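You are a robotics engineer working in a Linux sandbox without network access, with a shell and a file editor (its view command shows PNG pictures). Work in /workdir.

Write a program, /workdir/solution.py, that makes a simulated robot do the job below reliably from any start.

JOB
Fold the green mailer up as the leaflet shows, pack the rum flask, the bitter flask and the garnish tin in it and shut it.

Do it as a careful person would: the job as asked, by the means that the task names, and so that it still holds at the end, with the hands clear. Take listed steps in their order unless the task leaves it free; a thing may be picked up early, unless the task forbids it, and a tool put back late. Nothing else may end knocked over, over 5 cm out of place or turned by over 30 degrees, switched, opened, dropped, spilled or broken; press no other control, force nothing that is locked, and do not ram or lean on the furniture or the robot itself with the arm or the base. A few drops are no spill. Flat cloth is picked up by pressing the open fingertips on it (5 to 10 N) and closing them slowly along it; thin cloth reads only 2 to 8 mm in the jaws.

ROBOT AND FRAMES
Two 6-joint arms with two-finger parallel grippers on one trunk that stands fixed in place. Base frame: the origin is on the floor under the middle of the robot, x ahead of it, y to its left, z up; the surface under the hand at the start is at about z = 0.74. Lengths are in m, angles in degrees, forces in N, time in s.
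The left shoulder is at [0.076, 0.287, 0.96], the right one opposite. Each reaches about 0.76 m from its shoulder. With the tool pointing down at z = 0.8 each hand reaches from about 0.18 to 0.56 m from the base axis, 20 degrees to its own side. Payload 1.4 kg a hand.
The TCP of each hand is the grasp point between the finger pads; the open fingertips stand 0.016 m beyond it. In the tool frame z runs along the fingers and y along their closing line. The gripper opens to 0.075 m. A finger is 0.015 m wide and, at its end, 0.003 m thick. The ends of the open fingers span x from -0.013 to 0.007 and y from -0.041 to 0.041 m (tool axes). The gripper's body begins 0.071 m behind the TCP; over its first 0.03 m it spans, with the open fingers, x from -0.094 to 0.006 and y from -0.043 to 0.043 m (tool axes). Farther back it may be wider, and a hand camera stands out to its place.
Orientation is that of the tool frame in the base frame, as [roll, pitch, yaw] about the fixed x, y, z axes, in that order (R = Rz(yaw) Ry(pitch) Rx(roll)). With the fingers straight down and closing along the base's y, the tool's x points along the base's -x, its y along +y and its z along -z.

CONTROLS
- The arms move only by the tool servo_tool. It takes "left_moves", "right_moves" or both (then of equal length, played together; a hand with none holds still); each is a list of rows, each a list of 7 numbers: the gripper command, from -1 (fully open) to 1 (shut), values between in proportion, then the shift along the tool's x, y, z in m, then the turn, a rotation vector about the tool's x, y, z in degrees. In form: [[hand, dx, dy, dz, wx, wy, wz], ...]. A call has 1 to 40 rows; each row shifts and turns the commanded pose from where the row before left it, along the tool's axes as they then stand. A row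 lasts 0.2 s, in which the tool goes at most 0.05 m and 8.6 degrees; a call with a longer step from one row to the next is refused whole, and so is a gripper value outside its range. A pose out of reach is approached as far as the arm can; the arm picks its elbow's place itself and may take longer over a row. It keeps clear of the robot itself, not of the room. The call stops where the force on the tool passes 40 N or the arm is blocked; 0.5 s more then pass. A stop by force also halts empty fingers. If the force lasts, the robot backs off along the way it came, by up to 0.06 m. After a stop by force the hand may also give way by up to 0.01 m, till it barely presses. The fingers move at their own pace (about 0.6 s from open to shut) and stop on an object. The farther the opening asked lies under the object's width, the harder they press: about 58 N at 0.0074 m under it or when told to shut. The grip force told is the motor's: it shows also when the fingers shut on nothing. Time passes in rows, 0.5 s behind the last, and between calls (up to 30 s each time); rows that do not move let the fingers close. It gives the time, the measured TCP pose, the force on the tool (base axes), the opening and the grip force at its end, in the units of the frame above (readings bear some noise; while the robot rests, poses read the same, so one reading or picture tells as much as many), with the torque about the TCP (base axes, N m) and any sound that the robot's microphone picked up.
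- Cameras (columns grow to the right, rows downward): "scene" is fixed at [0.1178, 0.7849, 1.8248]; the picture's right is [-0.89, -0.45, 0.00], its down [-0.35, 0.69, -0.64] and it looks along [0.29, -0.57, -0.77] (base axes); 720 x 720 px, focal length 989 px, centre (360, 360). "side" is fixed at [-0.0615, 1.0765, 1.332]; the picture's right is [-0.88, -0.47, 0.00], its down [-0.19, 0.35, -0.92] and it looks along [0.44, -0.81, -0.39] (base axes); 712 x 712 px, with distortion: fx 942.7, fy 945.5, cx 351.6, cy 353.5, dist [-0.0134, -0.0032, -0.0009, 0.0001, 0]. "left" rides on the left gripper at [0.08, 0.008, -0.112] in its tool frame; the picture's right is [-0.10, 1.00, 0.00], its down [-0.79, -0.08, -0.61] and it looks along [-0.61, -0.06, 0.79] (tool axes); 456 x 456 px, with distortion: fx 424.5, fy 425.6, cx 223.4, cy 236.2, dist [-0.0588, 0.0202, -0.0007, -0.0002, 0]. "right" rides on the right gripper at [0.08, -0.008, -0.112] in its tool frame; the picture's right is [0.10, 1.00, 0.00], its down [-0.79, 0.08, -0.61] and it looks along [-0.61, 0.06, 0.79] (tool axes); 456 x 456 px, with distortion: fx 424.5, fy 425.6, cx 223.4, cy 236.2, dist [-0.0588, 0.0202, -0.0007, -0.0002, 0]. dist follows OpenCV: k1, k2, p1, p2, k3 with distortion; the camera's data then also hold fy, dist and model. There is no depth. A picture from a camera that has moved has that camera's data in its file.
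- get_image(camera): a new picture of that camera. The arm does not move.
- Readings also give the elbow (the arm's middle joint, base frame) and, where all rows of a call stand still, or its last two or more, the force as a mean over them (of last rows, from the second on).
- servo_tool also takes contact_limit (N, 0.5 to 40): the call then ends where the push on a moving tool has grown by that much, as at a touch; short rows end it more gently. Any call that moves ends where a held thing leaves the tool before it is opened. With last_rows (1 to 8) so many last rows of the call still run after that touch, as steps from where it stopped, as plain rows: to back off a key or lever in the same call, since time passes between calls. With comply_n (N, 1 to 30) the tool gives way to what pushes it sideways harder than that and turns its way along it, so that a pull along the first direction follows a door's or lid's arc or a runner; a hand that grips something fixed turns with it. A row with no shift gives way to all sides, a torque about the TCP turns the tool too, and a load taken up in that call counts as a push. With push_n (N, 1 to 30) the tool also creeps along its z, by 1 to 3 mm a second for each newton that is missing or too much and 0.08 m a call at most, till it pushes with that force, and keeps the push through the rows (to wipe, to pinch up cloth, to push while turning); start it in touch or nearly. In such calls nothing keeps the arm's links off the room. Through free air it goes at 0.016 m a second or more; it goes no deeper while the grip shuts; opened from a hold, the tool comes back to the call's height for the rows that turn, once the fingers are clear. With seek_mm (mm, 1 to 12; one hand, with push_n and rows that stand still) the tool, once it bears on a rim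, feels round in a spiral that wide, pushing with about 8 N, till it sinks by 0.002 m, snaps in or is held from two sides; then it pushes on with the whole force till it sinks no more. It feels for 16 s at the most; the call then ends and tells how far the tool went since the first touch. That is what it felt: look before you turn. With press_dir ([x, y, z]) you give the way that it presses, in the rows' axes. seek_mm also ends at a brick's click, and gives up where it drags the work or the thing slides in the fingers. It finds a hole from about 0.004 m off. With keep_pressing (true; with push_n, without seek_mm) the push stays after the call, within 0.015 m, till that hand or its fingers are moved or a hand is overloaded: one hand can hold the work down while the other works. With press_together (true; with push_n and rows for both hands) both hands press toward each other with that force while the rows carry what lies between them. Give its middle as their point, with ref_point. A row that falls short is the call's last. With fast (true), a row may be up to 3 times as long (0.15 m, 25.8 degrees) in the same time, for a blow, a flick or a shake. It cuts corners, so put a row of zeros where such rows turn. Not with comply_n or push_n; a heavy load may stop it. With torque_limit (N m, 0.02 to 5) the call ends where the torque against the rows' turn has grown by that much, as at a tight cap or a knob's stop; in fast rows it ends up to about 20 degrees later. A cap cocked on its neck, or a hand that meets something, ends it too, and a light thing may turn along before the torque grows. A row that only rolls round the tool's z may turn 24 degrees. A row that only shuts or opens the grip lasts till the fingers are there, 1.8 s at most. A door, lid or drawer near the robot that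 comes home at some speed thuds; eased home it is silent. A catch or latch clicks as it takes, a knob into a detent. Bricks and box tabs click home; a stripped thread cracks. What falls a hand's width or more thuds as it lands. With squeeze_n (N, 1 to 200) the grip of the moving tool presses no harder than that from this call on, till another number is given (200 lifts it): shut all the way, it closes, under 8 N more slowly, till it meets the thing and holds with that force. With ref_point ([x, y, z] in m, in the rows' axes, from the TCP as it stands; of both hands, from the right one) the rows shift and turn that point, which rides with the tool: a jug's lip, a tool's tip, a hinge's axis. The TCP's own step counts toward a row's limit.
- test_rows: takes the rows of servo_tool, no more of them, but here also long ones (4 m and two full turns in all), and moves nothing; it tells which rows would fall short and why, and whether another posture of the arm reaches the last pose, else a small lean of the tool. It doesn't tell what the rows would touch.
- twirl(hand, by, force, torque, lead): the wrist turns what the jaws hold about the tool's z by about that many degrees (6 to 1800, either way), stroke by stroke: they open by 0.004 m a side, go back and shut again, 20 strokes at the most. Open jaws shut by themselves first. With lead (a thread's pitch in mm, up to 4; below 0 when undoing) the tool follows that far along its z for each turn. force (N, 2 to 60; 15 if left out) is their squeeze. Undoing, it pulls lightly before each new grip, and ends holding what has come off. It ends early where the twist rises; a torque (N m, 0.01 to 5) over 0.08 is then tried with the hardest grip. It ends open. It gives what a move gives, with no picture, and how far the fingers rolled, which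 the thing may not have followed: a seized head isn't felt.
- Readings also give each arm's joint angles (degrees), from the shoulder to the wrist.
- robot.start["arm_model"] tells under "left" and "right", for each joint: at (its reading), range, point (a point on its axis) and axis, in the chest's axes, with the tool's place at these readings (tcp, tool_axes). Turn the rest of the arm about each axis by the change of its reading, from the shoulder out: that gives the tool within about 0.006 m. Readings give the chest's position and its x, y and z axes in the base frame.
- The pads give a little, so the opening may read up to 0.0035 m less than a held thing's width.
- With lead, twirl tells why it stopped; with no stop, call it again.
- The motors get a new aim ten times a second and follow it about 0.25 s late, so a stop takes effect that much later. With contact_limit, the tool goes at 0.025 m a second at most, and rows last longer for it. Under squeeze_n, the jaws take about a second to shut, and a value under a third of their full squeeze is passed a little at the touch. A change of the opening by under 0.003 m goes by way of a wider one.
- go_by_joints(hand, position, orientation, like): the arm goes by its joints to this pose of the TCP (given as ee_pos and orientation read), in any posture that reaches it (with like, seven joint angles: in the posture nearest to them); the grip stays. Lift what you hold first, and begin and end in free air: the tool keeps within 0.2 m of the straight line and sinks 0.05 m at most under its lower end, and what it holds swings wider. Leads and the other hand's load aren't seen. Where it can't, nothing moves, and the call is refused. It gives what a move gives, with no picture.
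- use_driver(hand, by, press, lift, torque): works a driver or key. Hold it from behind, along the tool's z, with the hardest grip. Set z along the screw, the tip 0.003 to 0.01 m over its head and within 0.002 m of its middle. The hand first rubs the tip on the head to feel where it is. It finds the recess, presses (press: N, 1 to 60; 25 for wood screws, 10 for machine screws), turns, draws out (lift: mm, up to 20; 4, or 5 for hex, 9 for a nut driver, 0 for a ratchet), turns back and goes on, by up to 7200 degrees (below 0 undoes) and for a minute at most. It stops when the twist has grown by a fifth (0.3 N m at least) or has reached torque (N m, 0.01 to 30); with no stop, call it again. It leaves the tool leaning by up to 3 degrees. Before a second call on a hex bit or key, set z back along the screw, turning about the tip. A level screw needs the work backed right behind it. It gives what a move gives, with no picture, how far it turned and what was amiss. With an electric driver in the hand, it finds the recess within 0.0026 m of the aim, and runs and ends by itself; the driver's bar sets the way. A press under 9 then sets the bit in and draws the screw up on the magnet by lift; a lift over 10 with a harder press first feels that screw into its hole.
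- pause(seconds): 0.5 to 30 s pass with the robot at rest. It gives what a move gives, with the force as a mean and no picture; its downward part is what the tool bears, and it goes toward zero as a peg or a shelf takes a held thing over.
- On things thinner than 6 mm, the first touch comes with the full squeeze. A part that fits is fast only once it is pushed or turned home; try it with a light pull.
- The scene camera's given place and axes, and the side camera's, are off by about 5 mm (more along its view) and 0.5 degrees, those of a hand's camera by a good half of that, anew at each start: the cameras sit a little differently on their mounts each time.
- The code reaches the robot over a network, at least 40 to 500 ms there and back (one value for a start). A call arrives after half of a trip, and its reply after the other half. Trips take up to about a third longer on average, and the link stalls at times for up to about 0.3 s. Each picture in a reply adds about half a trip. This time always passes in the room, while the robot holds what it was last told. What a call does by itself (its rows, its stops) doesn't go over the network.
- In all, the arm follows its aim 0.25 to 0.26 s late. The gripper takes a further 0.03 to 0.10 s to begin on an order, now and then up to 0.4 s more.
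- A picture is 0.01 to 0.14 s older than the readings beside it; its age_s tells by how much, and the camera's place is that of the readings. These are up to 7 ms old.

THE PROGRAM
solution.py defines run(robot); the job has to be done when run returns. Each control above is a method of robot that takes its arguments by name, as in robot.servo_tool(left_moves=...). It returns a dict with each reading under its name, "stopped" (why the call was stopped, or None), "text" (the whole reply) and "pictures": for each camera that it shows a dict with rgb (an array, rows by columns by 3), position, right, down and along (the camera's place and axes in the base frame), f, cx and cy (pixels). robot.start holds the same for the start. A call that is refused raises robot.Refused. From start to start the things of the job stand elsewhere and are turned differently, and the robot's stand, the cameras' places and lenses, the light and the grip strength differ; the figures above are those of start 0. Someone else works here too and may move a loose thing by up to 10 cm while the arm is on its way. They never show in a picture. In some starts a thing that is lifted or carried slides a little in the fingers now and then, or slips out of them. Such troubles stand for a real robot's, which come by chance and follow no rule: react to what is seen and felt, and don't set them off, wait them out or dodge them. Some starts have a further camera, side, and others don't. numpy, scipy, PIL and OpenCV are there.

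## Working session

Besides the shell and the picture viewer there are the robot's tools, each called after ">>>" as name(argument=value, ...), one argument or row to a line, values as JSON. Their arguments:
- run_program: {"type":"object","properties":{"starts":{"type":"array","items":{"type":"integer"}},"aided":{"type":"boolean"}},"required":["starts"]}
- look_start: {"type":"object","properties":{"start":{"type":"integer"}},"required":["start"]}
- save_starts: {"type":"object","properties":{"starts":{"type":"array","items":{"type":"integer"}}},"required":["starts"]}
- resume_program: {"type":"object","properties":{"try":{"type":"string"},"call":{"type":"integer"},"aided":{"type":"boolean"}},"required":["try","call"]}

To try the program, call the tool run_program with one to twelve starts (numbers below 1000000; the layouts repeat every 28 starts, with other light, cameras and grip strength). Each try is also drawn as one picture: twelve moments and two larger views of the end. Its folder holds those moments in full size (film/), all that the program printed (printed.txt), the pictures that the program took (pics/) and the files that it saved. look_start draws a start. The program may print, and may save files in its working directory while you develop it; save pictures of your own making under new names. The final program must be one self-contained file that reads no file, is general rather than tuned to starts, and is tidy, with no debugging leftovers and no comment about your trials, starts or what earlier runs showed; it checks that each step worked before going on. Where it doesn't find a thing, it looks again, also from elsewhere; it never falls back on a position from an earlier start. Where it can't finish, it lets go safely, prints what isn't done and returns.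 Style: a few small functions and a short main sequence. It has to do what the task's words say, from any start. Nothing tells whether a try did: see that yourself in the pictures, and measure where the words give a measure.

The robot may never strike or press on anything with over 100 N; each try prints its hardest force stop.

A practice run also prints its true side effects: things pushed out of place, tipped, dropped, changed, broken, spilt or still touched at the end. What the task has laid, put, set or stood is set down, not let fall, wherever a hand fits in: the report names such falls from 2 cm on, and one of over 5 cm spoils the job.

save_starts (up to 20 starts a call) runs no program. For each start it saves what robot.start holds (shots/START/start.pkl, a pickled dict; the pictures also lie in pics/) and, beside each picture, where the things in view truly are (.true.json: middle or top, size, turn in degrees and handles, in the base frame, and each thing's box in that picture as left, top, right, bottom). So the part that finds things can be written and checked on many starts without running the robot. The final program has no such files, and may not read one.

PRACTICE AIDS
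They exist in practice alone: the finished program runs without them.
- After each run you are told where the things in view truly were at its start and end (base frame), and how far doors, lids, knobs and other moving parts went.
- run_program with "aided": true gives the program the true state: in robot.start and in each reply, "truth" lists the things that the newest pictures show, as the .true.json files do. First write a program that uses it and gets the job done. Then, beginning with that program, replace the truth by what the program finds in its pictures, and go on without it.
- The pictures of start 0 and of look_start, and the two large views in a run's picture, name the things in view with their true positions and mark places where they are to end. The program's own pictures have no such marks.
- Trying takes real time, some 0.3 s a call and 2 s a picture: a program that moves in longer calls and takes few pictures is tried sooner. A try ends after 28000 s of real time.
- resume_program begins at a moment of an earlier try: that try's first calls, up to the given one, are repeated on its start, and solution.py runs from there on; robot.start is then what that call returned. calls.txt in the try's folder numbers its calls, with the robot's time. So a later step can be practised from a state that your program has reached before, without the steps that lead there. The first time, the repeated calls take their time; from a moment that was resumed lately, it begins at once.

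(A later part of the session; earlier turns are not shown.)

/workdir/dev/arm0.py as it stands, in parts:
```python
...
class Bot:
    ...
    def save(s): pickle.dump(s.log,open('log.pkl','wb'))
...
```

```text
truly, at the end (base frame, m): green mailer middle [0.399, 0.164, 0.741], turned -60.0 degrees; rum flask middle [0.371, 0.211, 0.753], turned 119.0 degrees; green mailer inside top [0.403, 0.166, 0.743], turned -60.0 degrees; bitter flask middle [0.397, 0.177, 0.753], turned 120.0 degrees; garnish tin middle [0.418, 0.137, 0.752], turned 120.0 degrees; goods board middle [0.585, -0.27, 0.745], turned 11.0 degrees; green mailer left wall top middle [0.352, 0.246, 0.804], turned to 92.6 degrees (shut 90.0, open 0.0); green mailer left outer wall middle [0.35, 0.249, 0.773], turned to 89.6 degrees (shut 90.0, open 0.0); green mailer left back ear middle [0.379, 0.262, 0.771], turned to 89.5 degrees (shut 90.0, open 0.0); green mailer left front ear middle [0.322, 0.229, 0.774], turned to 89.5 degrees (shut 90.0, open 0.0); green mailer left inner wall middle [0.354, 0.243, 0.773], turned to 86.7 degrees (shut 90.0, open 0.0); green mailer left lid wing middle [0.357, 0.237, 0.782], turned to 97.4 degrees (shut 90.0, open 0.0); green mailer right front ear middle [0.417, 0.064, 0.774], turned to 89.5 degrees (shut 90.0, open 0.0); green mailer right wall top middle [0.447, 0.081, 0.805], turned to 89.8 degrees (shut 90.0, open 0.0); green mailer right outer wall middle [0.448, 0.079, 0.773], turned to 89.6 degrees (shut 90.0, open 0.0); green mailer right inner wall middle [0.445, 0.085, 0.774], turned to 89.6 degrees (shut 90.0, open 0.0)
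truly, parts that move: green mailer front wall turns from 90 (shut) to 0 (open) degrees: 0 at the start, 0 to 89.7 on the way, 84.5 at the end; green mailer right front ear turns from 90 (shut) to 0 (open) degrees: -0 at the start, -0 to 163.5 on the way, 89.5 at the end; green mailer right inner wall turns from 90 (shut) to 0 (open) degrees: 0 at the start, 0 to 107.8 on the way, 89.6 at the end; green mailer right wall top turns from 90 (shut) to 0 (open) degrees: 0 at the start, 0 to 99.4 on the way, 89.8 at the end; green mailer left front ear turns from 90 (shut) to 0 (open) degrees: -0 at the start, -0 to 164.3 on the way, 89.5 at the end; green mailer right outer wall turns from 90 (shut) to 0 (open) degrees: -0 at the start, -0 to 90.4 on the way, 89.6 at the end; green mailer left outer wall turns from 90 (shut) to 0 (open) degrees: -0 at the start, -0.1 to 90.4 on the way, 89.6 at the end; green mailer right back ear turns from 90 (shut) to 0 (open) degrees: 0 at the start, -51.3 to 163.2 on the way, 89.5 at the end

start 195: the program ran to its end; ended at 895 s after 499 calls; force stops 0; side effects: none; picture: runs/079_start195/film.png
truly, at the start (base frame, m): green mailer middle [0.563, 0.234, 0.741], turned 140.0 degrees; rum flask middle [0.693, -0.122, 0.76], turned -145.0 degrees; green mailer inside top [0.561, 0.23, 0.743], turned 140.0 degrees; bitter flask middle [0.618, -0.175, 0.76], turned -149.0 degrees; garnish tin middle [0.542, -0.228, 0.759], turned -142.0 degrees; green mailer right lid wing middle [0.367, 0.169, 0.741], turned to 0.0 degrees (shut 90.0, open 0.0); green mailer right back ear middle [0.416, 0.243, 0.741], turned to 0.0 degrees (shut 90.0, open 0.0); green mailer lid middle [0.452, 0.099, 0.741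], turned to -0.0 degrees (shut 90.0, open 0.0); green mailer tuck flap middle [0.4, 0.035, 0.741], turned to -0.0 degrees (shut 90.0, open 0.0); green mailer back wall middle [0.507, 0.166, 0.741], turned to -0.0 degrees (shut 90.0, open 0.0); green mailer right outer wall middle [0.463, 0.316, 0.741], turned to -0.0 degrees (shut 90.0, open 0.0); green mailer right wall top middle [0.436, 0.338, 0.741], turned to 0.0 degrees (shut 90.0, open 0.0); green mailer right inner wall middle [0.41, 0.36, 0.741], turned to 0.0 degrees (shut 90.0, open 0.0); green mailer left lid wing middle [0.537, 0.029, 0.741], turned to 0.0 degrees (shut 90.0, open 0.0); green mailer left back ear middle [0.601, 0.09, 0.741], turned to 0.0 degrees (shut 90.0, open 0.0); green mailer right front ear middle [0.526, 0.377, 0.741], turned to -0.0 degrees (shut 90.0, open 0.0)
truly, at the end (base frame, m): green mailer middle [0.404, 0.207, 0.741], turned -88.0 degrees; rum flask middle [0.693, -0.122, 0.76], turned -145.0 degrees; green mailer inside top [0.408, 0.208, 0.743], turned -88.0 degrees; bitter flask middle [0.618, -0.175, 0.76], turned -149.0 degrees; garnish tin middle [0.542, -0.228, 0.759], turned -142.0 degrees; green mailer left front ear middle [0.34, 0.326, 0.771], turned to 0.2 degrees (shut 90.0, open 0.0); green mailer left inner wall middle [0.398, 0.406, 0.744], turned to 1.1 degrees (shut 90.0, open 0.0); green mailer left wall top middle [0.399, 0.372, 0.742], turned to 1.1 degrees (shut 90.0, open 0.0); green mailer left lid wing middle [0.465, 0.32, 0.86], turned to 0.1 degrees (shut 90.0, open 0.0); green mailer left outer wall middle [0.4, 0.337, 0.742], turned to 0.8 degrees (shut 90.0, open 0.0); green mailer left back ear middle [0.472, 0.326, 0.771], turned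 to -31.8 degrees (shut 90.0, open 0.0); green mailer front wall middle [0.344, 0.206, 0.773], turned to 83.7 degrees (shut 90.0, open 0.0); green mailer tuck flap middle [0.474, 0.21, 0.942], turned to -1.7 degrees (shut 90.0, open 0.0); green mailer lid middle [0.468, 0.209, 0.859], turned to 0.2 degrees (shut 90.0, open 0.0); goods board middle [0.618, -0.175, 0.745], turned 125.0 degrees; green mailer back wall middle [0.462, 0.209, 0.773], turned to 86.1 degrees (shut 90.0, open 0.0)
truly, parts that move: green mailer right lid wing turns from 90 (shut) to 0 (open) degrees: 0 at the start, -0.2 to 2.1 on the way, 1.3 at the end; green mailer right back ear turns from 90 (shut) to 0 (open) degrees: 0 at the start, -56.5 to 159.9 on the way, 89.5 at the end; green mailer lid turns from 90 (shut) to 0 (open) degrees: -0 at the start, -0.3 to 10.5 on the way, 0.2 at the end; green mailer tuck flap turns from 90 (shut) to 0 (open) degrees: -0 at the start, -18.2 to 58.4 on the way, -1.7 at the end; green mailer back wall turns from 90 (shut) to 0 (open) degrees: -0 at the start, -0.1 to 156.4 on the way, 86.1 at the end; green mailer right outer wall turns from 90 (shut) to 0 (open) degrees: -0 at the start, -0 to 90.4 on the way, 89.5 at the end; green mailer right wall top turns from 90 (shut) to 0 (open) degrees: 0 at the start, -0.1 to 97.9 on the way, 87.9 at the end; green mailer right inner wall turns from 90 (shut) to 0 (open) degrees: 0 at the start, -0.1 to 109.6 on the way, 91.4 at the end
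While trying to roll the right wall: an arm fell short of its aim.
While trying to roll the right wall: an arm fell short of its aim.
While trying to roll the right wall: an arm fell short of its aim.
While trying to roll the right wall: an arm fell short of its aim.
TROUBLE 9 could not roll the right wall

start 168: the program ran to its end; ended at 1137 s after 602 calls; force stops 0; side effects: none; picture: runs/079_start168/film.png
truly, at the start (base frame, m): green mailer middle [0.439, 0.19, 0.741], turned -125.0 degrees; rum flask middle [0.498, -0.172, 0.76], turned 4.0 degrees; green mailer inside top [0.442, 0.188, 0.743], turned -125.0 degrees; bitter flask middle [0.59, -0.165, 0.76], turned 0.0 degrees; garnish tin middle [0.682, -0.159, 0.759], turned 7.0 degrees; green mailer right front ear middle [0.299, 0.141, 0.741], turned to -0.0 degrees (shut 90.0, open 0.0); green mailer right outer wall middle [0.365, 0.084, 0.741], turned to -0.0 degrees (shut 90.0, open 0.0); green mailer right wall top middle [0.345, 0.055, 0.741], turned to 0.0 degrees (shut 90.0, open 0.0); green mailer right inner wall middle [0.326, 0.027, 0.741], turned to 0.0 degrees (shut 90.0, open 0.0); green mailer front wall middle [0.367, 0.24, 0.741], turned to 0.0 degrees (shut 90.0, open 0.0); green mailer right back ear middle [0.442, 0.043, 0.741], turned to 0.0 degrees (shut 90.0, open 0.0); green mailer back wall middle [0.511, 0.14, 0.741], turned to -0.0 degrees (shut 90.0, open 0.0); green mailer left front ear middle [0.436, 0.338, 0.741], turned to -0.0 degrees (shut 90.0, open 0.0); green mailer right lid wing middle [0.52, 0.0, 0.741], turned to 0.0 degrees (shut 90.0, open 0.0); green mailer left outer wall middle [0.513, 0.297, 0.741], turned to -0.0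 degrees (shut 90.0, open 0.0); green mailer lid middle [0.582, 0.091, 0.741], turned to -0.0 degrees (shut 90.0, open 0.0)
truly, at the end (base frame, m): green mailer middle [0.399, 0.165, 0.741], turned -60.0 degrees; rum flask middle [0.368, 0.211, 0.753], turned -59.0 degrees; green mailer inside top [0.403, 0.167, 0.743], turned -60.0 degrees; bitter flask middle [0.393, 0.17, 0.753], turned -58.0 degrees; garnish tin middle [0.433, 0.121, 0.752], turned 120.0 degrees; green mailer left wall top middle [0.352, 0.248, 0.805], turned to 88.2 degrees (shut 90.0, open 0.0); green mailer left outer wall middle [0.35, 0.25, 0.773], turned to 89.6 degrees (shut 90.0, open 0.0); green mailer left back ear middle [0.379, 0.263, 0.771], turned to 89.5 degrees (shut 90.0, open 0.0); green mailer left inner wall middle [0.354, 0.244, 0.774], turned to 91.2 degrees (shut 90.0, open 0.0); green mailer left lid wing middle [0.357, 0.238, 0.781], turned to 95.9 degrees (shut 90.0, open 0.0); green mailer left front ear middle [0.322, 0.23, 0.774], turned to 89.5 degrees (shut 90.0, open 0.0); goods board middle [0.59, -0.165, 0.745], turned -86.0 degrees; green mailer lid middle [0.399, 0.165, 0.804], turned to 89.4 degrees (shut 90.0, open 0.0); green mailer right front ear middle [0.416, 0.065, 0.774], turned to 89.5 degrees (shut 90.0, open 0.0); green mailer back wall middle [0.448, 0.192, 0.773], turned to 91.2 degrees (shut 90.0, open 0.0); green mailer tuck flap middle [0.352, 0.138, 0.775], turned to 89.8 degrees (shut 90.0, open 0.0)
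truly, parts that move: green mailer right front ear turns from 90 (shut) to 0 (open) degrees: -0 at the start, -0 to 161.4 on the way, 89.5 at the end; green mailer right outer wall turns from 90 (shut) to 0 (open) degrees: -0 at the start, -0 to 90.4 on the way, 89.6 at the end; green mailer right wall top turns from 90 (shut) to 0 (open) degrees: 0 at the start, 0 to 94.8 on the way, 81.8 at the end; green mailer right inner wall turns from 90 (shut) to 0 (open) degrees: 0 at the start, 0 to 108.4 on the way, 97.5 at the end; green mailer front wall turns from 90 (shut) to 0 (open) degrees: 0 at the start, 0 to 89.5 on the way, 83.9 at the end; green mailer right back ear turns from 90 (shut) to 0 (open) degrees: 0 at the start, -57.6 to 163.7 on the way, 89.5 at the end; green mailer back wall turns from 90 (shut) to 0 (open) degrees: -0 at the start, -0.1 to 156.7 on the way, 91.2 at the end; green mailer left front ear turns from 90 (shut) to 0 (open) degrees: -0 at the start, -0 to 167.8 on the way, 89.5 at the end
While trying to pack the goods: the bitter flask is not in the hand.

start 174: the program ran to its end; ended at 1102 s after 550 calls; force stops 0; side effects: none; picture: runs/079_start174/film.png
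truly, at the start (base frame, m): green mailer middle [0.396, -0.02, 0.741], turned -69.0 degrees; rum flask middle [0.341, -0.348, 0.76], turned -26.0 degrees; green mailer inside top [0.399, -0.019, 0.743], turned -69.0 degrees; bitter flask middle [0.424, -0.388, 0.76], turned -30.0 degrees; garnish tin middle [0.506, -0.428, 0.759], turned -23.0 degrees; green mailer front wall middle [0.314, -0.051, 0.741], turned to 0.0 degrees (shut 90.0, open 0.0); green mailer left front ear middle [0.272, 0.062, 0.741], turned to -0.0 degrees (shut 90.0, open 0.0); green mailer left outer wall middle [0.35, 0.101, 0.741], turned to -0.0 degrees (shut 90.0, open 0.0); green mailer left wall top middle [0.338, 0.134, 0.741], turned to 0.0 degrees (shut 90.0, open 0.0); green mailer left inner wall middle [0.326, 0.166, 0.741], turned to 0.0 degrees (shut 90.0, open 0.0); green mailer right front ear middle [0.357, -0.163, 0.741], turned to -0.0 degrees (shut 90.0, open 0.0); green mailer left back ear middle [0.435, 0.122, 0.741], turned to 0.0 degrees (shut 90.0, open 0.0); green mailer back wall middle [0.478, 0.011, 0.741], turned to -0.0 degrees (shut 90.0, open 0.0); green mailer right outer wall middle [0.441, -0.142, 0.741], turned to -0.0 degrees (shut 90.0, open 0.0); goods board middle [0.424, -0.388, 0.745], turned -116.0 degrees; green mailer right wall top middle [0.454, -0.175, 0.741], turned to 0.0 degrees (shut 90.0, open 0.0)
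truly, at the end (base frame, m): green mailer middle [0.396, 0.166, 0.741], turned -61.0 degrees; rum flask middle [0.362, 0.21, 0.753], turned -61.0 degrees; green mailer inside top [0.4, 0.168, 0.743], turned -61.0 degrees; bitter flask middle [0.386, 0.176, 0.753], turned -61.0 degrees; garnish tin middle [0.417, 0.141, 0.752], turned 119.0 degrees; goods board middle [0.424, -0.388, 0.745], turned -116.0 degrees; green mailer left wall top middle [0.35, 0.249, 0.805], turned to 86.3 degrees (shut 90.0, open 0.0); green mailer left outer wall middle [0.348, 0.252, 0.773], turned to 89.6 degrees (shut 90.0, open 0.0); green mailer left back ear middle [0.377, 0.264, 0.771], turned to 89.5 degrees (shut 90.0, open 0.0); green mailer left front ear middle [0.32, 0.232, 0.774], turned to 89.5 degrees (shut 90.0, open 0.0); green mailer left inner wall middle [0.352, 0.246, 0.774], turned to 93.1 degrees (shut 90.0, open 0.0); green mailer left lid wing middle [0.355, 0.239, 0.782], turned to 97.6 degrees (shut 90.0, open 0.0); green mailer right front ear middle [0.412, 0.066, 0.774], turned to 89.5 degrees (shut 90.0, open 0.0); green mailer right wall top middle [0.443, 0.083, 0.805], turned to 89.9 degrees (shut 90.0, open 0.0); green mailer right outer wall middle [0.444, 0.08, 0.773], turned to 89.6 degrees (shut 90.0, open 0.0); green mailer right inner wall middle [0.441, 0.086, 0.774], turned to 89.4 degrees (shut 90.0, open 0.0)
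truly, parts that move: green mailer front wall turns from 90 (shut) to 0 (open) degrees: 0 at the start, 0 to 89.4 on the way, 84 at the end; green mailer left front ear turns from 90 (shut) to 0 (open) degrees: -0 at the start, -0 to 165.4 on the way, 89.5 at the end; green mailer left outer wall turns from 90 (shut) to 0 (open) degrees: -0 at the start, -0.1 to 90.4 on the way, 89.6 at the end; green mailer left wall top turns from 90 (shut) to 0 (open) degrees: 0 at the start, -0.1 to 97.9 on the way, 86.3 at the end; green mailer left inner wall turns from 90 (shut) to 0 (open) degrees: 0 at the start, 0 to 104.5 on the way, 93.1 at the end; green mailer right front ear turns from 90 (shut) to 0 (open) degrees: -0 at the start, -0 to 164.7 on the way, 89.5 at the end; green mailer left back ear turns from 90 (shut) to 0 (open) degrees: 0 at the start, -50.1 to 165.9 on the way, 89.5 at the end; green mailer back wall turns from 90 (shut) to 0 (open) degrees: -0 at the start, -0.1 to 120.4 on the way, 91 at the end

start 177: the program ran to its end; ended at 1065 s after 582 calls; force stops 0; side effects: none; picture: runs/079_start177/film.png
truly, at the start (base frame, m): green mailer middle [0.444, 0.153, 0.741], turned -111.0 degrees; rum flask middle [0.465, -0.207, 0.76], turned 28.0 degrees; green mailer inside top [0.448, 0.152, 0.743], turned -111.0 degrees; bitter flask middle [0.547, -0.164, 0.76], turned 24.0 degrees; garnish tin middle [0.628, -0.121, 0.759], turned 31.0 degrees; green mailer right front ear middle [0.321, 0.071, 0.741], turned to -0.0 degrees (shut 90.0, open 0.0); green mailer front wall middle [0.362, 0.184, 0.741], turned to 0.0 degrees (shut 90.0, open 0.0); green mailer right outer wall middle [0.398, 0.031, 0.741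], turned to -0.0 degrees (shut 90.0, open 0.0); green mailer right wall top middle [0.386, -0.001, 0.741], turned to 0.0 degrees (shut 90.0, open 0.0); green mailer right inner wall middle [0.374, -0.033, 0.741], turned to 0.0 degrees (shut 90.0, open 0.0); green mailer left front ear middle [0.405, 0.296, 0.741], turned to -0.0 degrees (shut 90.0, open 0.0); green mailer right back ear middle [0.483, 0.01, 0.741], turned to 0.0 degrees (shut 90.0, open 0.0); green mailer back wall middle [0.527, 0.122, 0.741], turned to -0.0 degrees (shut 90.0, open 0.0); green mailer left outer wall middle [0.49, 0.275, 0.741], turned to -0.0 degrees (shut 90.0, open 0.0); green mailer left wall top middle [0.502, 0.308, 0.741], turned to 0.0 degrees (shut 90.0, open 0.0); green mailer left back ear middle [0.567, 0.235, 0.741], turned to 0.0 degrees (shut 90.0, open 0.0)
truly, at the end (base frame, m): green mailer middle [0.425, 0.173, 0.741], turned -90.0 degrees; rum flask middle [0.465, -0.207, 0.76], turned 28.0 degrees; green mailer inside top [0.429, 0.173, 0.743], turned -90.0 degrees; bitter flask middle [0.547, -0.164, 0.76], turned 24.0 degrees; garnish tin middle [0.628, -0.121, 0.759], turned 31.0 degrees; green mailer left front ear middle [0.392, 0.268, 0.773], turned to 89.5 degrees (shut 90.0, open 0.0); green mailer left wall top middle [0.425, 0.269, 0.805], turned to 86.7 degrees (shut 90.0, open 0.0); green mailer left lid wing middle [0.486, 0.284, 0.86], turned to 0.9 degrees (shut 90.0, open 0.0); green mailer left outer wall middle [0.425, 0.272, 0.773], turned to 89.5 degrees (shut 90.0, open 0.0); goods board middle [0.547, -0.164, 0.745], turned -62.0 degrees; green mailer left inner wall middle [0.425, 0.265, 0.774], turned to 92.6 degrees (shut 90.0,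 open 0.0); green mailer left back ear middle [0.458, 0.268, 0.773], turned to 89.5 degrees (shut 90.0, open 0.0); green mailer front wall middle [0.367, 0.173, 0.773], turned to 86.9 degrees (shut 90.0, open 0.0); green mailer right lid wing middle [0.487, 0.063, 0.86], turned to 0.7 degrees (shut 90.0, open 0.0); green mailer right wall top middle [0.425, 0.078, 0.805], turned to 82.4 degrees (shut 90.0, open 0.0); green mailer right front ear middle [0.392, 0.078, 0.773], turned to 89.5 degrees (shut 90.0, open 0.0)
truly, parts that move: green mailer right front ear turns from 90 (shut) to 0 (open) degrees: -0 at the start, -0 to 160.1 on the way, 89.5 at the end; green mailer front wall turns from 90 (shut) to 0 (open) degrees: 0 at the start, 0 to 89.3 on the way, 86.9 at the end; green mailer right outer wall turns from 90 (shut) to 0 (open) degrees: -0 at the start, -0 to 90.4 on the way, 89.6 at the end; green mailer right wall top turns from 90 (shut) to 0 (open) degrees: 0 at the start, 0 to 97.5 on the way, 82.4 at the end; green mailer right inner wall turns from 90 (shut) to 0 (open) degrees: 0 at the start, 0 to 108.9 on the way, 96.9 at the end; green mailer left front ear turns from 90 (shut) to 0 (open) degrees: -0 at the start, -0 to 165 on the way, 89.5 at the end; green mailer right back ear turns from 90 (shut) to 0 (open) degrees: 0 at the start, -56.4 to 164.5 on the way, 89.5 at the end; green mailer back wall turns from 90 (shut) to 0 (open) degrees: -0 at the start, -0.1 to 156.3 on the way, 87.3 at the end
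While trying to roll the left wall: an arm fell short of its aim.
While trying to roll the left wall: an arm fell short of its aim.
While trying to roll the left wall: an arm fell short of its aim.
While trying to roll the left wall: an arm fell short of its aim.
TROUBLE 13 could not roll the left wall

start 187: the program ran to its end; ended at 1261 s after 618 calls; force stops 0; side effects: none; picture: runs/079_start187/film.png
truly, at the start (base frame, m): green mailer middle [0.485, 0.241, 0.741], turned -112.0 degrees; rum flask middle [0.752, -0.111, 0.76], turned 179.0 degrees; green mailer inside top [0.489, 0.24, 0.743], turned -112.0 degrees; bitter flask middle [0.66, -0.11, 0.76], turned 175.0 degrees; garnish tin middle [0.568, -0.108, 0.759], turned -178.0 degrees; green mailer right front ear middle [0.36, 0.163, 0.741], turned to -0.0 degrees (shut 90.0, open 0.0); green mailer front wall middle [0.404, 0.275, 0.741], turned to 0.0 degrees (shut 90.0, open 0.0); green mailer right outer wall middle [0.436, 0.121, 0.741], turned to -0.0 degrees (shut 90.0, open 0.0); green mailer right wall top middle [0.423, 0.089, 0.741], turned to 0.0 degrees (shut 90.0, open 0.0); green mailer right inner wall middle [0.41, 0.057, 0.741], turned to 0.0 degrees (shut 90.0, open 0.0); green mailer left front ear middle [0.451, 0.385, 0.741], turned to -0.0 degrees (shut 90.0, open 0.0); green mailer right back ear middle [0.52, 0.097, 0.741], turned to 0.0 degrees (shut 90.0, open 0.0); green mailer back wall middle [0.567, 0.208, 0.741], turned to -0.0 degrees (shut 90.0, open 0.0); green mailer left outer wall middle [0.535, 0.361, 0.741], turned to -0.0 degrees (shut 90.0, open 0.0); green mailer left wall top middle [0.548, 0.394, 0.741], turned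 to 0.0 degrees (shut 90.0, open 0.0); green mailer left back ear middle [0.611, 0.319, 0.741], turned to 0.0 degrees (shut 90.0, open 0.0)
truly, at the end (base frame, m): green mailer middle [0.422, 0.168, 0.741], turned -88.0 degrees; rum flask middle [0.752, -0.111, 0.76], turned 179.0 degrees; green mailer inside top [0.426, 0.169, 0.743], turned -88.0 degrees; bitter flask middle [0.66, -0.11, 0.76], turned 175.0 degrees; garnish tin middle [0.568, -0.108, 0.759], turned -178.0 degrees; green mailer left front ear middle [0.386, 0.263, 0.773], turned to 89.5 degrees (shut 90.0, open 0.0); green mailer left wall top middle [0.419, 0.264, 0.805], turned to 84.9 degrees (shut 90.0, open 0.0); green mailer left outer wall middle [0.419, 0.267, 0.773], turned to 89.6 degrees (shut 90.0, open 0.0); green mailer right lid wing middle [0.488, 0.06, 0.86], turned to -0.2 degrees (shut 90.0, open 0.0); green mailer left lid wing middle [0.481, 0.28, 0.86], turned to 1.1 degrees (shut 90.0, open 0.0); green mailer left inner wall middle [0.419, 0.26, 0.774], turned to 94.5 degrees (shut 90.0, open 0.0); green mailer right wall top middle [0.425, 0.073, 0.804], turned to 91.8 degrees (shut 90.0, open 0.0); green mailer right front ear middle [0.392, 0.072, 0.773], turned to 89.5 degrees (shut 90.0, open 0.0); green mailer right outer wall middle [0.425, 0.07, 0.773], turned to 89.5 degrees (shut 90.0, open 0.0); green mailer right inner wall middle [0.425, 0.077, 0.773], turned to 87.5 degrees (shut 90.0, open 0.0); green mailer left back ear middle [0.452, 0.264, 0.773], turned to 89.5 degrees (shut 90.0, open 0.0)
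truly, parts that move: green mailer right front ear turns from 90 (shut) to 0 (open) degrees: -0 at the start, -0 to 162 on the way, 89.5 at the end; green mailer front wall turns from 90 (shut) to 0 (open) degrees: 0 at the start, 0 to 89.1 on the way, 87.6 at the end; green mailer right outer wall turns from 90 (shut) to 0 (open) degrees: -0 at the start, -0 to 90.4 on the way, 89.5 at the end; green mailer right wall top turns from 90 (shut) to 0 (open) degrees: 0 at the start, 0 to 98 on the way, 91.8 at the end; green mailer right inner wall turns from 90 (shut) to 0 (open) degrees: 0 at the start, 0 to 106.4 on the way, 87.5 at the end; green mailer left front ear turns from 90 (shut) to 0 (open) degrees: -0 at the start, -0 to 164.2 on the way, 89.5 at the end; green mailer right back ear turns from 90 (shut) to 0 (open) degrees: 0 at the start, -56.7 to 162.4 on the way, 89.5 at the end; green mailer back wall turns from 90 (shut) to 0 (open) degrees: -0 at the start, -0 to 156.5 on the way, 86.9 at the end
While trying to roll the left wall: an arm fell short of its aim.
While trying to roll the left wall: an arm fell short of its aim.
While trying to roll the left wall: an arm fell short of its aim.
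While trying to roll the left wall: an arm fell short of its aim.
While trying to roll the left wall: an arm fell short of its aim.
TROUBLE 13 could not roll the left wall

start 173: the program ran to its end; ended at 890 s after 499 calls; force stops 0; side effects: none; picture: runs/079_start173/film.png
truly, at the start (base frame, m): green mailer middle [0.351, 0.167, 0.741], turned -86.0 degrees; rum flask middle [0.523, -0.368, 0.76], turned 149.0 degrees; green mailer inside top [0.355, 0.167, 0.743], turned -86.0 degrees; bitter flask middle [0.444, -0.321, 0.76], turned 145.0 degrees; garnish tin middle [0.365, -0.274, 0.759], turned 152.0 degrees; green mailer right front ear middle [0.272, 0.041, 0.741], turned to -0.0 degrees (shut 90.0, open 0.0); green mailer right outer wall middle [0.359, 0.037, 0.741], turned to -0.0 degrees (shut 90.0, open 0.0); green mailer right wall top middle [0.362, 0.002, 0.741], turned to 0.0 degrees (shut 90.0, open 0.0); green mailer right inner wall middle [0.364, -0.032, 0.741], turned to 0.0 degrees (shut 90.0, open 0.0); goods board middle [0.444, -0.321, 0.745], turned 59.0 degrees; green mailer front wall middle [0.263, 0.161, 0.741], turned to 0.0 degrees (shut 90.0, open 0.0); green mailer right back ear middle [0.445, 0.053, 0.741], turned to 0.0 degrees (shut 90.0, open 0.0); green mailer back wall middle [0.439, 0.172, 0.741], turned to -0.0 degrees (shut 90.0, open 0.0); green mailer left front ear middle [0.257, 0.281, 0.741], turned to -0.0 degrees (shut 90.0, open 0.0); green mailer right lid wing middle [0.533, 0.068, 0.741], turned to 0.0 degrees (shut 90.0, open 0.0); green mailer left outer wall middle [0.343, 0.297, 0.741], turned to -0.0 degrees (shut 90.0, open 0.0)
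truly, at the end (base frame, m): green mailer middle [0.405, 0.208, 0.741], turned -89.0 degrees; rum flask middle [0.523, -0.368, 0.76], turned 149.0 degrees; green mailer inside top [0.409, 0.208, 0.743], turned -89.0 degrees; bitter flask middle [0.444, -0.321, 0.76], turned 145.0 degrees; garnish tin middle [0.365, -0.274, 0.759], turned 152.0 degrees; goods board middle [0.444, -0.321, 0.745], turned 59.0 degrees; green mailer left front ear middle [0.344, 0.327, 0.772], turned to 0.8 degrees (shut 90.0, open 0.0); green mailer left inner wall middle [0.403, 0.407, 0.744], turned to 1.3 degrees (shut 90.0, open 0.0); green mailer left wall top middle [0.403, 0.373, 0.742], turned to 1.2 degrees (shut 90.0, open 0.0); green mailer left outer wall middle [0.404, 0.338, 0.742], turned to 0.8 degrees (shut 90.0, open 0.0); green mailer left lid wing middle [0.464, 0.319, 0.86], turned to 0.2 degrees (shut 90.0, open 0.0); green mailer left back ear middle [0.472, 0.326, 0.771], turned to -26.7 degrees (shut 90.0, open 0.0); green mailer front wall middle [0.345, 0.207, 0.773], turned to 83.6 degrees (shut 90.0, open 0.0); green mailer right lid wing middle [0.472, 0.099, 0.86], turned to -11.8 degrees (shut 90.0, open 0.0); green mailer right wall top middle [0.407, 0.112, 0.805], turned to 86.0 degrees (shut 90.0, open 0.0); green mailer right front ear middle [0.372, 0.112, 0.774], turned to 89.5 degrees (shut 90.0, open 0.0)
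truly, parts that move: green mailer right front ear turns from 90 (shut) to 0 (open) degrees: -0 at the start, -0 to 160.7 on the way, 89.5 at the end; green mailer right outer wall turns from 90 (shut) to 0 (open) degrees: -0 at the start, -0 to 90.4 on the way, 89.5 at the end; green mailer right wall top turns from 90 (shut) to 0 (open) degrees: 0 at the start, 0 to 99.4 on the way, 86 at the end; green mailer right inner wall turns from 90 (shut) to 0 (open) degrees: 0 at the start, 0 to 103.1 on the way, 93.3 at the end; green mailer front wall turns from 90 (shut) to 0 (open) degrees: 0 at the start, 0 to 90.1 on the way, 83.6 at the end; green mailer right back ear turns from 90 (shut) to 0 (open) degrees: 0 at the start, -44.9 to 157.7 on the way, 89.5 at the end; green mailer back wall turns from 90 (shut) to 0 (open) degrees: -0 at the start, -0.1 to 120.4 on the way, 88.1 at the end; green mailer left front ear turns from 90 (shut) to 0 (open) degrees: -0 at the start, -0 to 1 on the way, 0.8 at the end
While trying to roll the right wall: an arm fell short of its aim.
While trying to roll the right wall: an arm fell short of its aim.
While trying to roll the right wall: an arm fell short of its aim.
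While trying to roll the right wall: an arm fell short of its aim.
TROUBLE 9 could not roll the right wall
```

```bash
cd /workdir; for d in runs/079*; do echo "$d $(tail -1 $d/log.txt) $(grep -c 'passed its limit' $d/log.txt)"; done
```

```text
runs/079_start168 == end 19 call 602 0
runs/079_start173 == end 9 call 499 0
runs/079_start174 == end 19 call 550 0
runs/079_start177 == end 13 call 582 0
runs/079_start184 == end 19 call 585 2
runs/079_start187 == end 13 call 618 0
runs/079_start188 == end 14 call 415 0
runs/079_start190 == end 19 call 562 0
runs/079_start192 == end 19 call 568 0
runs/079_start193 == end 19 call 600 0
runs/079_start194 == end 19 call 572 0
runs/079_start195 == end 9 call 499 0
```

```bash
cd /workdir; for s in 195 177 187 173; do echo == $s; grep -B7 -m1 "While trying" runs/079_start$s/log.txt | cut -c1-250; done; echo; sed -n '/== stage 14/,$p' runs/079_start188/log.txt | tail -32 | cut -c1-120; cat dev/goods.py
```

```text
== 195
#296 roll_side:198 l[-44 -56 28]e[-2 2 -1]F[-3 1 11]w2.3 rinner=32 
#297 roll_side:198 r[72 1 22]e[-6 5 6]F[2 -1 2]w55.3 rinner=35 
#298 roll_side:198 r[83 -2 13]e[-6 5 5]F[3 -1 2]w30.0 rinner=61 
#299 latch:210 r[94 -4 17]e[-1 3 -1]F[4 -1 -3]w8.2 rtop=71 rinner=110 box[3 -2 0|0 0 0] 
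#300 latch:211 r[94 -5 17]e[-1 2 -1]F[4 -2 -4]w9.1 box[3 -2 0|0 0 0] 
#301 latch:212 r[96 -6 11]e[1 1 2]F[1 -1 10]w9.4 rtop=80 rinner=100 box[3 -2 0|0 0 0] HEARD: CLICK, CLICK 
#302 latch:214 r[95 -4 14]e[0 3 5]F[0 1 -1]w30.2 box[3 -2 0|0 0 0] RIGHT HAND OUT OF REACH, APPROACHED AS FAR AS THE ARM CAN: ROW 1 (ROW 1: THE ARM CAN'T TAKE THAT POSE FROM THIS POSTURE; SHORT BY 0.0 M AND 3.0 DEGREES) 
While trying to roll the right wall: an arm fell short of its aim.
== 177
#355 roll_side:198 l[-77 5 54]e[-3 4 1]F[-4 -1 5]w70.1 ltop=80 linner=11 box[-5 0 0|0 0 0] 
#356 roll_side:198 l[-78 5 21]e[0 9 5]F[1 -1 2]w55.3 lbkE=89 louter=88 ltop=98 linner=36 box[-3 2 0|0 0 -2] 
#357 roll_side:198 l[-88 1 11]e[1 9 3]F[-1 1 0]w30.0 linner=61 box[-3 2 0|0 0 -1] 
#358 latch:210 l[-99 -4 16]e[-4 3 -2]F[-1 2 -7]w8.5 louter=90 ltop=72 linner=108 box[-5 0 0|0 0 0] 
#359 latch:211 l[-99 -4 16]e[-4 3 -2]F[-1 2 -7]w9.1 box[-5 0 0|1 0 0] 
#360 latch:212 l[-99 -6 10]e[-4 1 1]F[-1 -3 13]w9.2 ltop=80 linner=100 box[-5 -1 0|0 0 1] HEARD: CLICK, CLICK 
#361 latch:214 l[-100 -4 11]e[-5 3 2]F[0 -1 0]w30.3 box[-5 -1 0|0 0 1] LEFT HAND OUT OF REACH, APPROACHED AS FAR AS THE ARM CAN: ROW 1 (ROW 1: THE ARM CAN'T TAKE THAT POSE FROM THIS POSTURE; SHORT BY 0.0 M AND 3.0 DEGREES) 
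While trying to roll the left wall: an arm fell short of its aim.
== 187
#392 roll_side:198 r[40 -59 36]e[1 2 -1]F[7 -5 12]w2.4 linner=33 box[-9 6 0|0 0 -1] 
#393 roll_side:198 l[-79 5 19]e[-2 9 4]F[-1 2 1]w54.8 linner=36 box[-8 6 0|0 0 -1] 
#394 roll_side:198 l[-93 0 11]e[-3 7 3]F[-4 1 4]w24.2 ltop=90 linner=74 box[-9 5 0|0 0 0] 
#395 latch:210 l[-101 -5 16]e[-6 2 -2]F[-4 3 -8]w8.3 louter=90 ltop=71 linner=109 rtop=92 box[-11 3 1|1 1 1] 
#396 latch:211 l[-102 -6 16]e[-7 1 -2]F[-2 8 -10]w8.9 box[-11 2 1|1 1 1] 
#397 latch:212 l[-103 -9 9]e[-8 -2 0]F[-2 -3 11]w9.5 ltop=80 linner=100 box[-11 1 0|0 0 2] HEARD: CLICK, CLICK 
#398 latch:214 l[-105 -7 10]e[-10 0 1]F[0 0 -1]w30.6 box[-11 1 0|0 0 1] LEFT HAND OUT OF REACH, APPROACHED AS FAR AS THE ARM CAN: ROW 1 (ROW 1: THE ARM CAN'T TAKE THAT POSE FROM THIS POSTURE; SHORT BY 0.0 M AND 3.0 DEGREES) 
While trying to roll the left wall: an arm fell short of its aim.
== 173
#273 roll_side:198 r[74 0 55]e[1 -1 2]F[3 -2 3]w70.0 rtop=78 
#274 roll_side:198 r[73 -1 21]e[-4 3 6]F[2 -2 3]w55.3 rtop=99 rinner=32 
#275 roll_side:198 r[88 -3 13]e[-2 4 4]F[4 -4 1]w29.7 rtop=90 rinner=71 
#276 latch:210 r[96 -6 16]e[1 1 -2]F[3 0 -6]w8.5 bk=89 rtop=77 rinner=103 box[3 -1 0|1 0 -1] 
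#277 latch:211 r[96 -6 16]e[1 1 -2]F[4 -1 -4]w8.5 box[3 -1 0|1 0 -1] 
#278 latch:212 r[97 -7 11]e[2 0 2]F[-2 2 13]w8.5 box[3 -1 0|0 0 -1] 
#279 latch:214 r[97 -6 14]e[2 1 5]F[0 0 0]w29.6 rinner=101 box[3 -1 0|0 0 -1] RIGHT HAND OUT OF REACH, APPROACHED AS FAR AS THE ARM CAN: ROW 1 (ROW 1: THE ARM CAN'T TAKE THAT POSE FROM THIS POSTURE; SHORT BY 0.0 M AND 3.0 DEGREES) 
While trying to roll the right wall: an arm fell short of its aim.

#392 release:128 l[-33 -60 36]e[0 1 -1]F[1 1 0]w29.4 box[0 -4 0|0 0 0] 
#393 release:129 l[-34 -60 101]e[-1 0 -1]F[0 0 -1]w29.4 box[0 -4 0|0 0 0] 
  look release:131 v3 n482 sh0.90 err[0.4 1.8 1.0] fr:85>90(0)/90 bk:89>87(1)/87 lid:-1>0(1)/0 !rtop:90>90(1)/82
#397 pack:111 l[-349 59 183]e[-1 0 -1]F[1 -2 -1]w74.5 
spot -55 0.03 [0.208 0.224 0.75 ] 0.14
spot 55 0.04 [ 0.794 -0.53   0.75 ] 0.0
spot 0 0.0 [ 0.677 -0.058  0.75 ] -0.11
#400 locate:25 r[135 -179 216]e[-1 0 1]F[1 -3 -1]w74.7 
spot -55 0.03 [0.208 0.224 0.75 ] 0.11
spot 55 0.04 [ 0.946 -0.459  0.75 ] -0.04
spot 0 0.01 [ 0.618 -0.482  0.75 ] -0.45
spot -55 0.11 [0.262 0.007 0.75 ] 0.26
spot 55 0.07 [0.262 0.028 0.75 ] 0.05
spot 0 0.24 [ 0.374 -0.245  0.75 ] 1.21
#403 locate:25 r[349 -306 216]e[-1 -1 1]F[-1 -1 0]w74.7 
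spot -55 0.03 [0.208 0.224 0.75 ] 0.14
spot 55 0.04 [ 0.794 -0.546  0.75 ] 0.03
spot 0 0.0 [ 0.598 -0.418  0.75 ] -0.08
spot -55 0.74 [ 0.483 -0.373  0.75 ] 0.45
spot 55 0.84 [ 0.433 -0.295  0.75 ] 0.67
spot 0 0.48 [ 0.376 -0.233  0.75 ] -0.16
#406 locate:25 r[196 -74 216]e[-1 0 0]F[0 -5 -2]w74.7 
spot 0 0.11 [ 0.705 -0.348  0.75 ] -0.04
spot 0 0.09 [ 0.81  -0.166  0.75 ] -0.01
#409 locate:25 r[412 -204 216]e[1 -2 1]F[-2 -4 -2]w74.7 
spot 0 0.16 [ 0.629 -0.546  0.75 ] 0.0
spot 0 0.43 [ 0.388 -0.225  0.75 ] -0.22
#412 locate:25 r[299 -392 216]e[0 0 1]F[0 0 1]w74.7 
spot 0 0.0 [ 0.598 -0.423  0.75 ] -0.09
spot 0 0.38 [ 0.378 -0.233  0.75 ] 0.02
TROUBLE 14 the garnish tin is not in view
== end 14 call 415
from vision import *

BOARD, WOOD = 0.75, (185, 145, 90)
Good = namedtuple("Good", "width cap place likeness parts")
BODY, LABEL = ((-20, 20), (-33, 33), (2, 19)), ((-15, 15), (-18, 18), (20, 20))
GOODS = {"rum flask": Good(42, 20, -55, 0.35, [((70, 27, 10), BODY), ((34, 36, 32), LABEL)]),
         "bitter flask": Good(42, 20, 55, 0.6, [((172, 34, 14), BODY), ((46, 58, 36), LABEL)]),
         "garnish tin": Good(48, 0, 0, 0.6, [((205, 168, 24), ((-23, 23), (-42, 42), (1, 18)))])}


def tones(rgb):
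    """Brightness, redness and yellowness, on scales that a change of light only shifts."""
    return np.log(np.float32(rgb) + 12) @ np.float32([(0, 2, 0), (0.5, -2, 1.2), (0, 0, -1.2)])


def corners(box):
    return np.array(list(product(*box))) / 1000


def middle(name, I):
    return I @ frame(Y * GOODS[name].cap / 2000)


def match(view, good, I, reach, cell, yaws):
    """How well (1 at best) and where the good's likeness fits the view, within reach of I and at these turns."""
    top, eye, n, half = I[:3, 3] + 0.02 * Z, view.pose[:3, 3], int(0.064 / cell), int(reach / cell)
    seen, clear = (top_view(view, image, top, half + n, cell) for image in (tones(view.rgb), view.clear))
    seen = (seen - np.median(seen[clear >= clear.max()], axis=0)) * clear[..., None]
    found = []
    for yaw in yaws:
        turned, likeness = I @ frame(R=rot(Z, yaw)), np.full((2 * n + 1, 2 * n + 1, 3), WOOD, np.uint8)
        for colour, box in good.parts:
            rays = apply(turned, corners(box)) - eye
            shadow = (eye + rays * (top[2] - eye[2]) / rays[:, 2:] - top)[:, :2] / cell + n
            cv2.fillConvexPoly(likeness, cv2.convexHull(np.int32(np.round(shadow * 8))), colour, shift=3)
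        around = cv2.dilate(np.float32((likeness != WOOD).any(2)), np.ones((3, 3)), iterations=round(0.008 / cell))
        likeness = cv2.GaussianBlur(tones(likeness) - tones(WOOD), (0, 0), 0.7)
        misfit = cv2.matchTemplate((seen ** 2).sum(2), around, cv2.TM_CCORR) - 2 * cv2.matchTemplate(seen, likeness, cv2.TM_CCORR)
        _, best, _, spot = cv2.minMaxLoc(-misfit / (likeness ** 2).sum())
        found.append((best, frame([*(np.array(spot) - half) * cell, 0]) @ turned))
    return max(found, key=lambda f: f[0])


def yellowness(view, I):
    """How yellow the view is where a flask at I would have its cap."""
    points = apply(I, corners((range(-6, 7, 3), range(41, 54, 3), (14,))))
    pixels = np.float32(project(view.K, view.pose, points))[None]
    return cv2.remap(tones(view.rgb)[..., 2], pixels, None, cv2.INTER_LINEAR).mean()


def spot_good(view, good, near, reach, doubt=1.0):
    """The frame of the good's body, +y toward any cap, on the level of `near` and within reach of it; or None."""
    I = match(view, good, frame(near), reach, 0.004, range(0, 180, 15))[1]
    I = match(view, good, I, 0.012, 0.002, range(-16, 17, 4))[1]
    score, I = match(view, good, I, 0.004, 0.001, range(-3, 4))
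    print('spot', good.place, round(score, 2), I[:3, 3].round(3), round(yellowness(view, I) - yellowness(view, I @ frame(R=rot(Z, 180))), 2))  #D
    return max(I, I @ frame(R=rot(Z, 180)), key=lambda F: yellowness(view, F)) if score > good.likeness * doubt else None
```

```bash
cd /workdir; ls runs/079_start188/pics | tail -24 | grep png | tr '\n' ' '; python3 - <<'E'
from PIL import Image
import glob
fs=sorted(glob.glob('runs/079_start188/pics/*_right.png'))[-5:]
sc=sorted(glob.glob('runs/079_start188/pics/*_scene.png'))[-6]
M=Image.new('RGB',(456*3,456*2))
for i,f in enumerate([sc]+fs): M.paste(Image.open(f).convert('RGB').resize((456,456)),(456*(i%3),456*(i//3)))
M.save('/tmp/m188.png')
E
```

```text
429_scene.png 430_right.png 432_scene.png 433_right.png 435_scene.png 436_right.png 438_scene.png 439_right.png 441_scene.png 442_right.png 444_scene.png 445_right.png 
```

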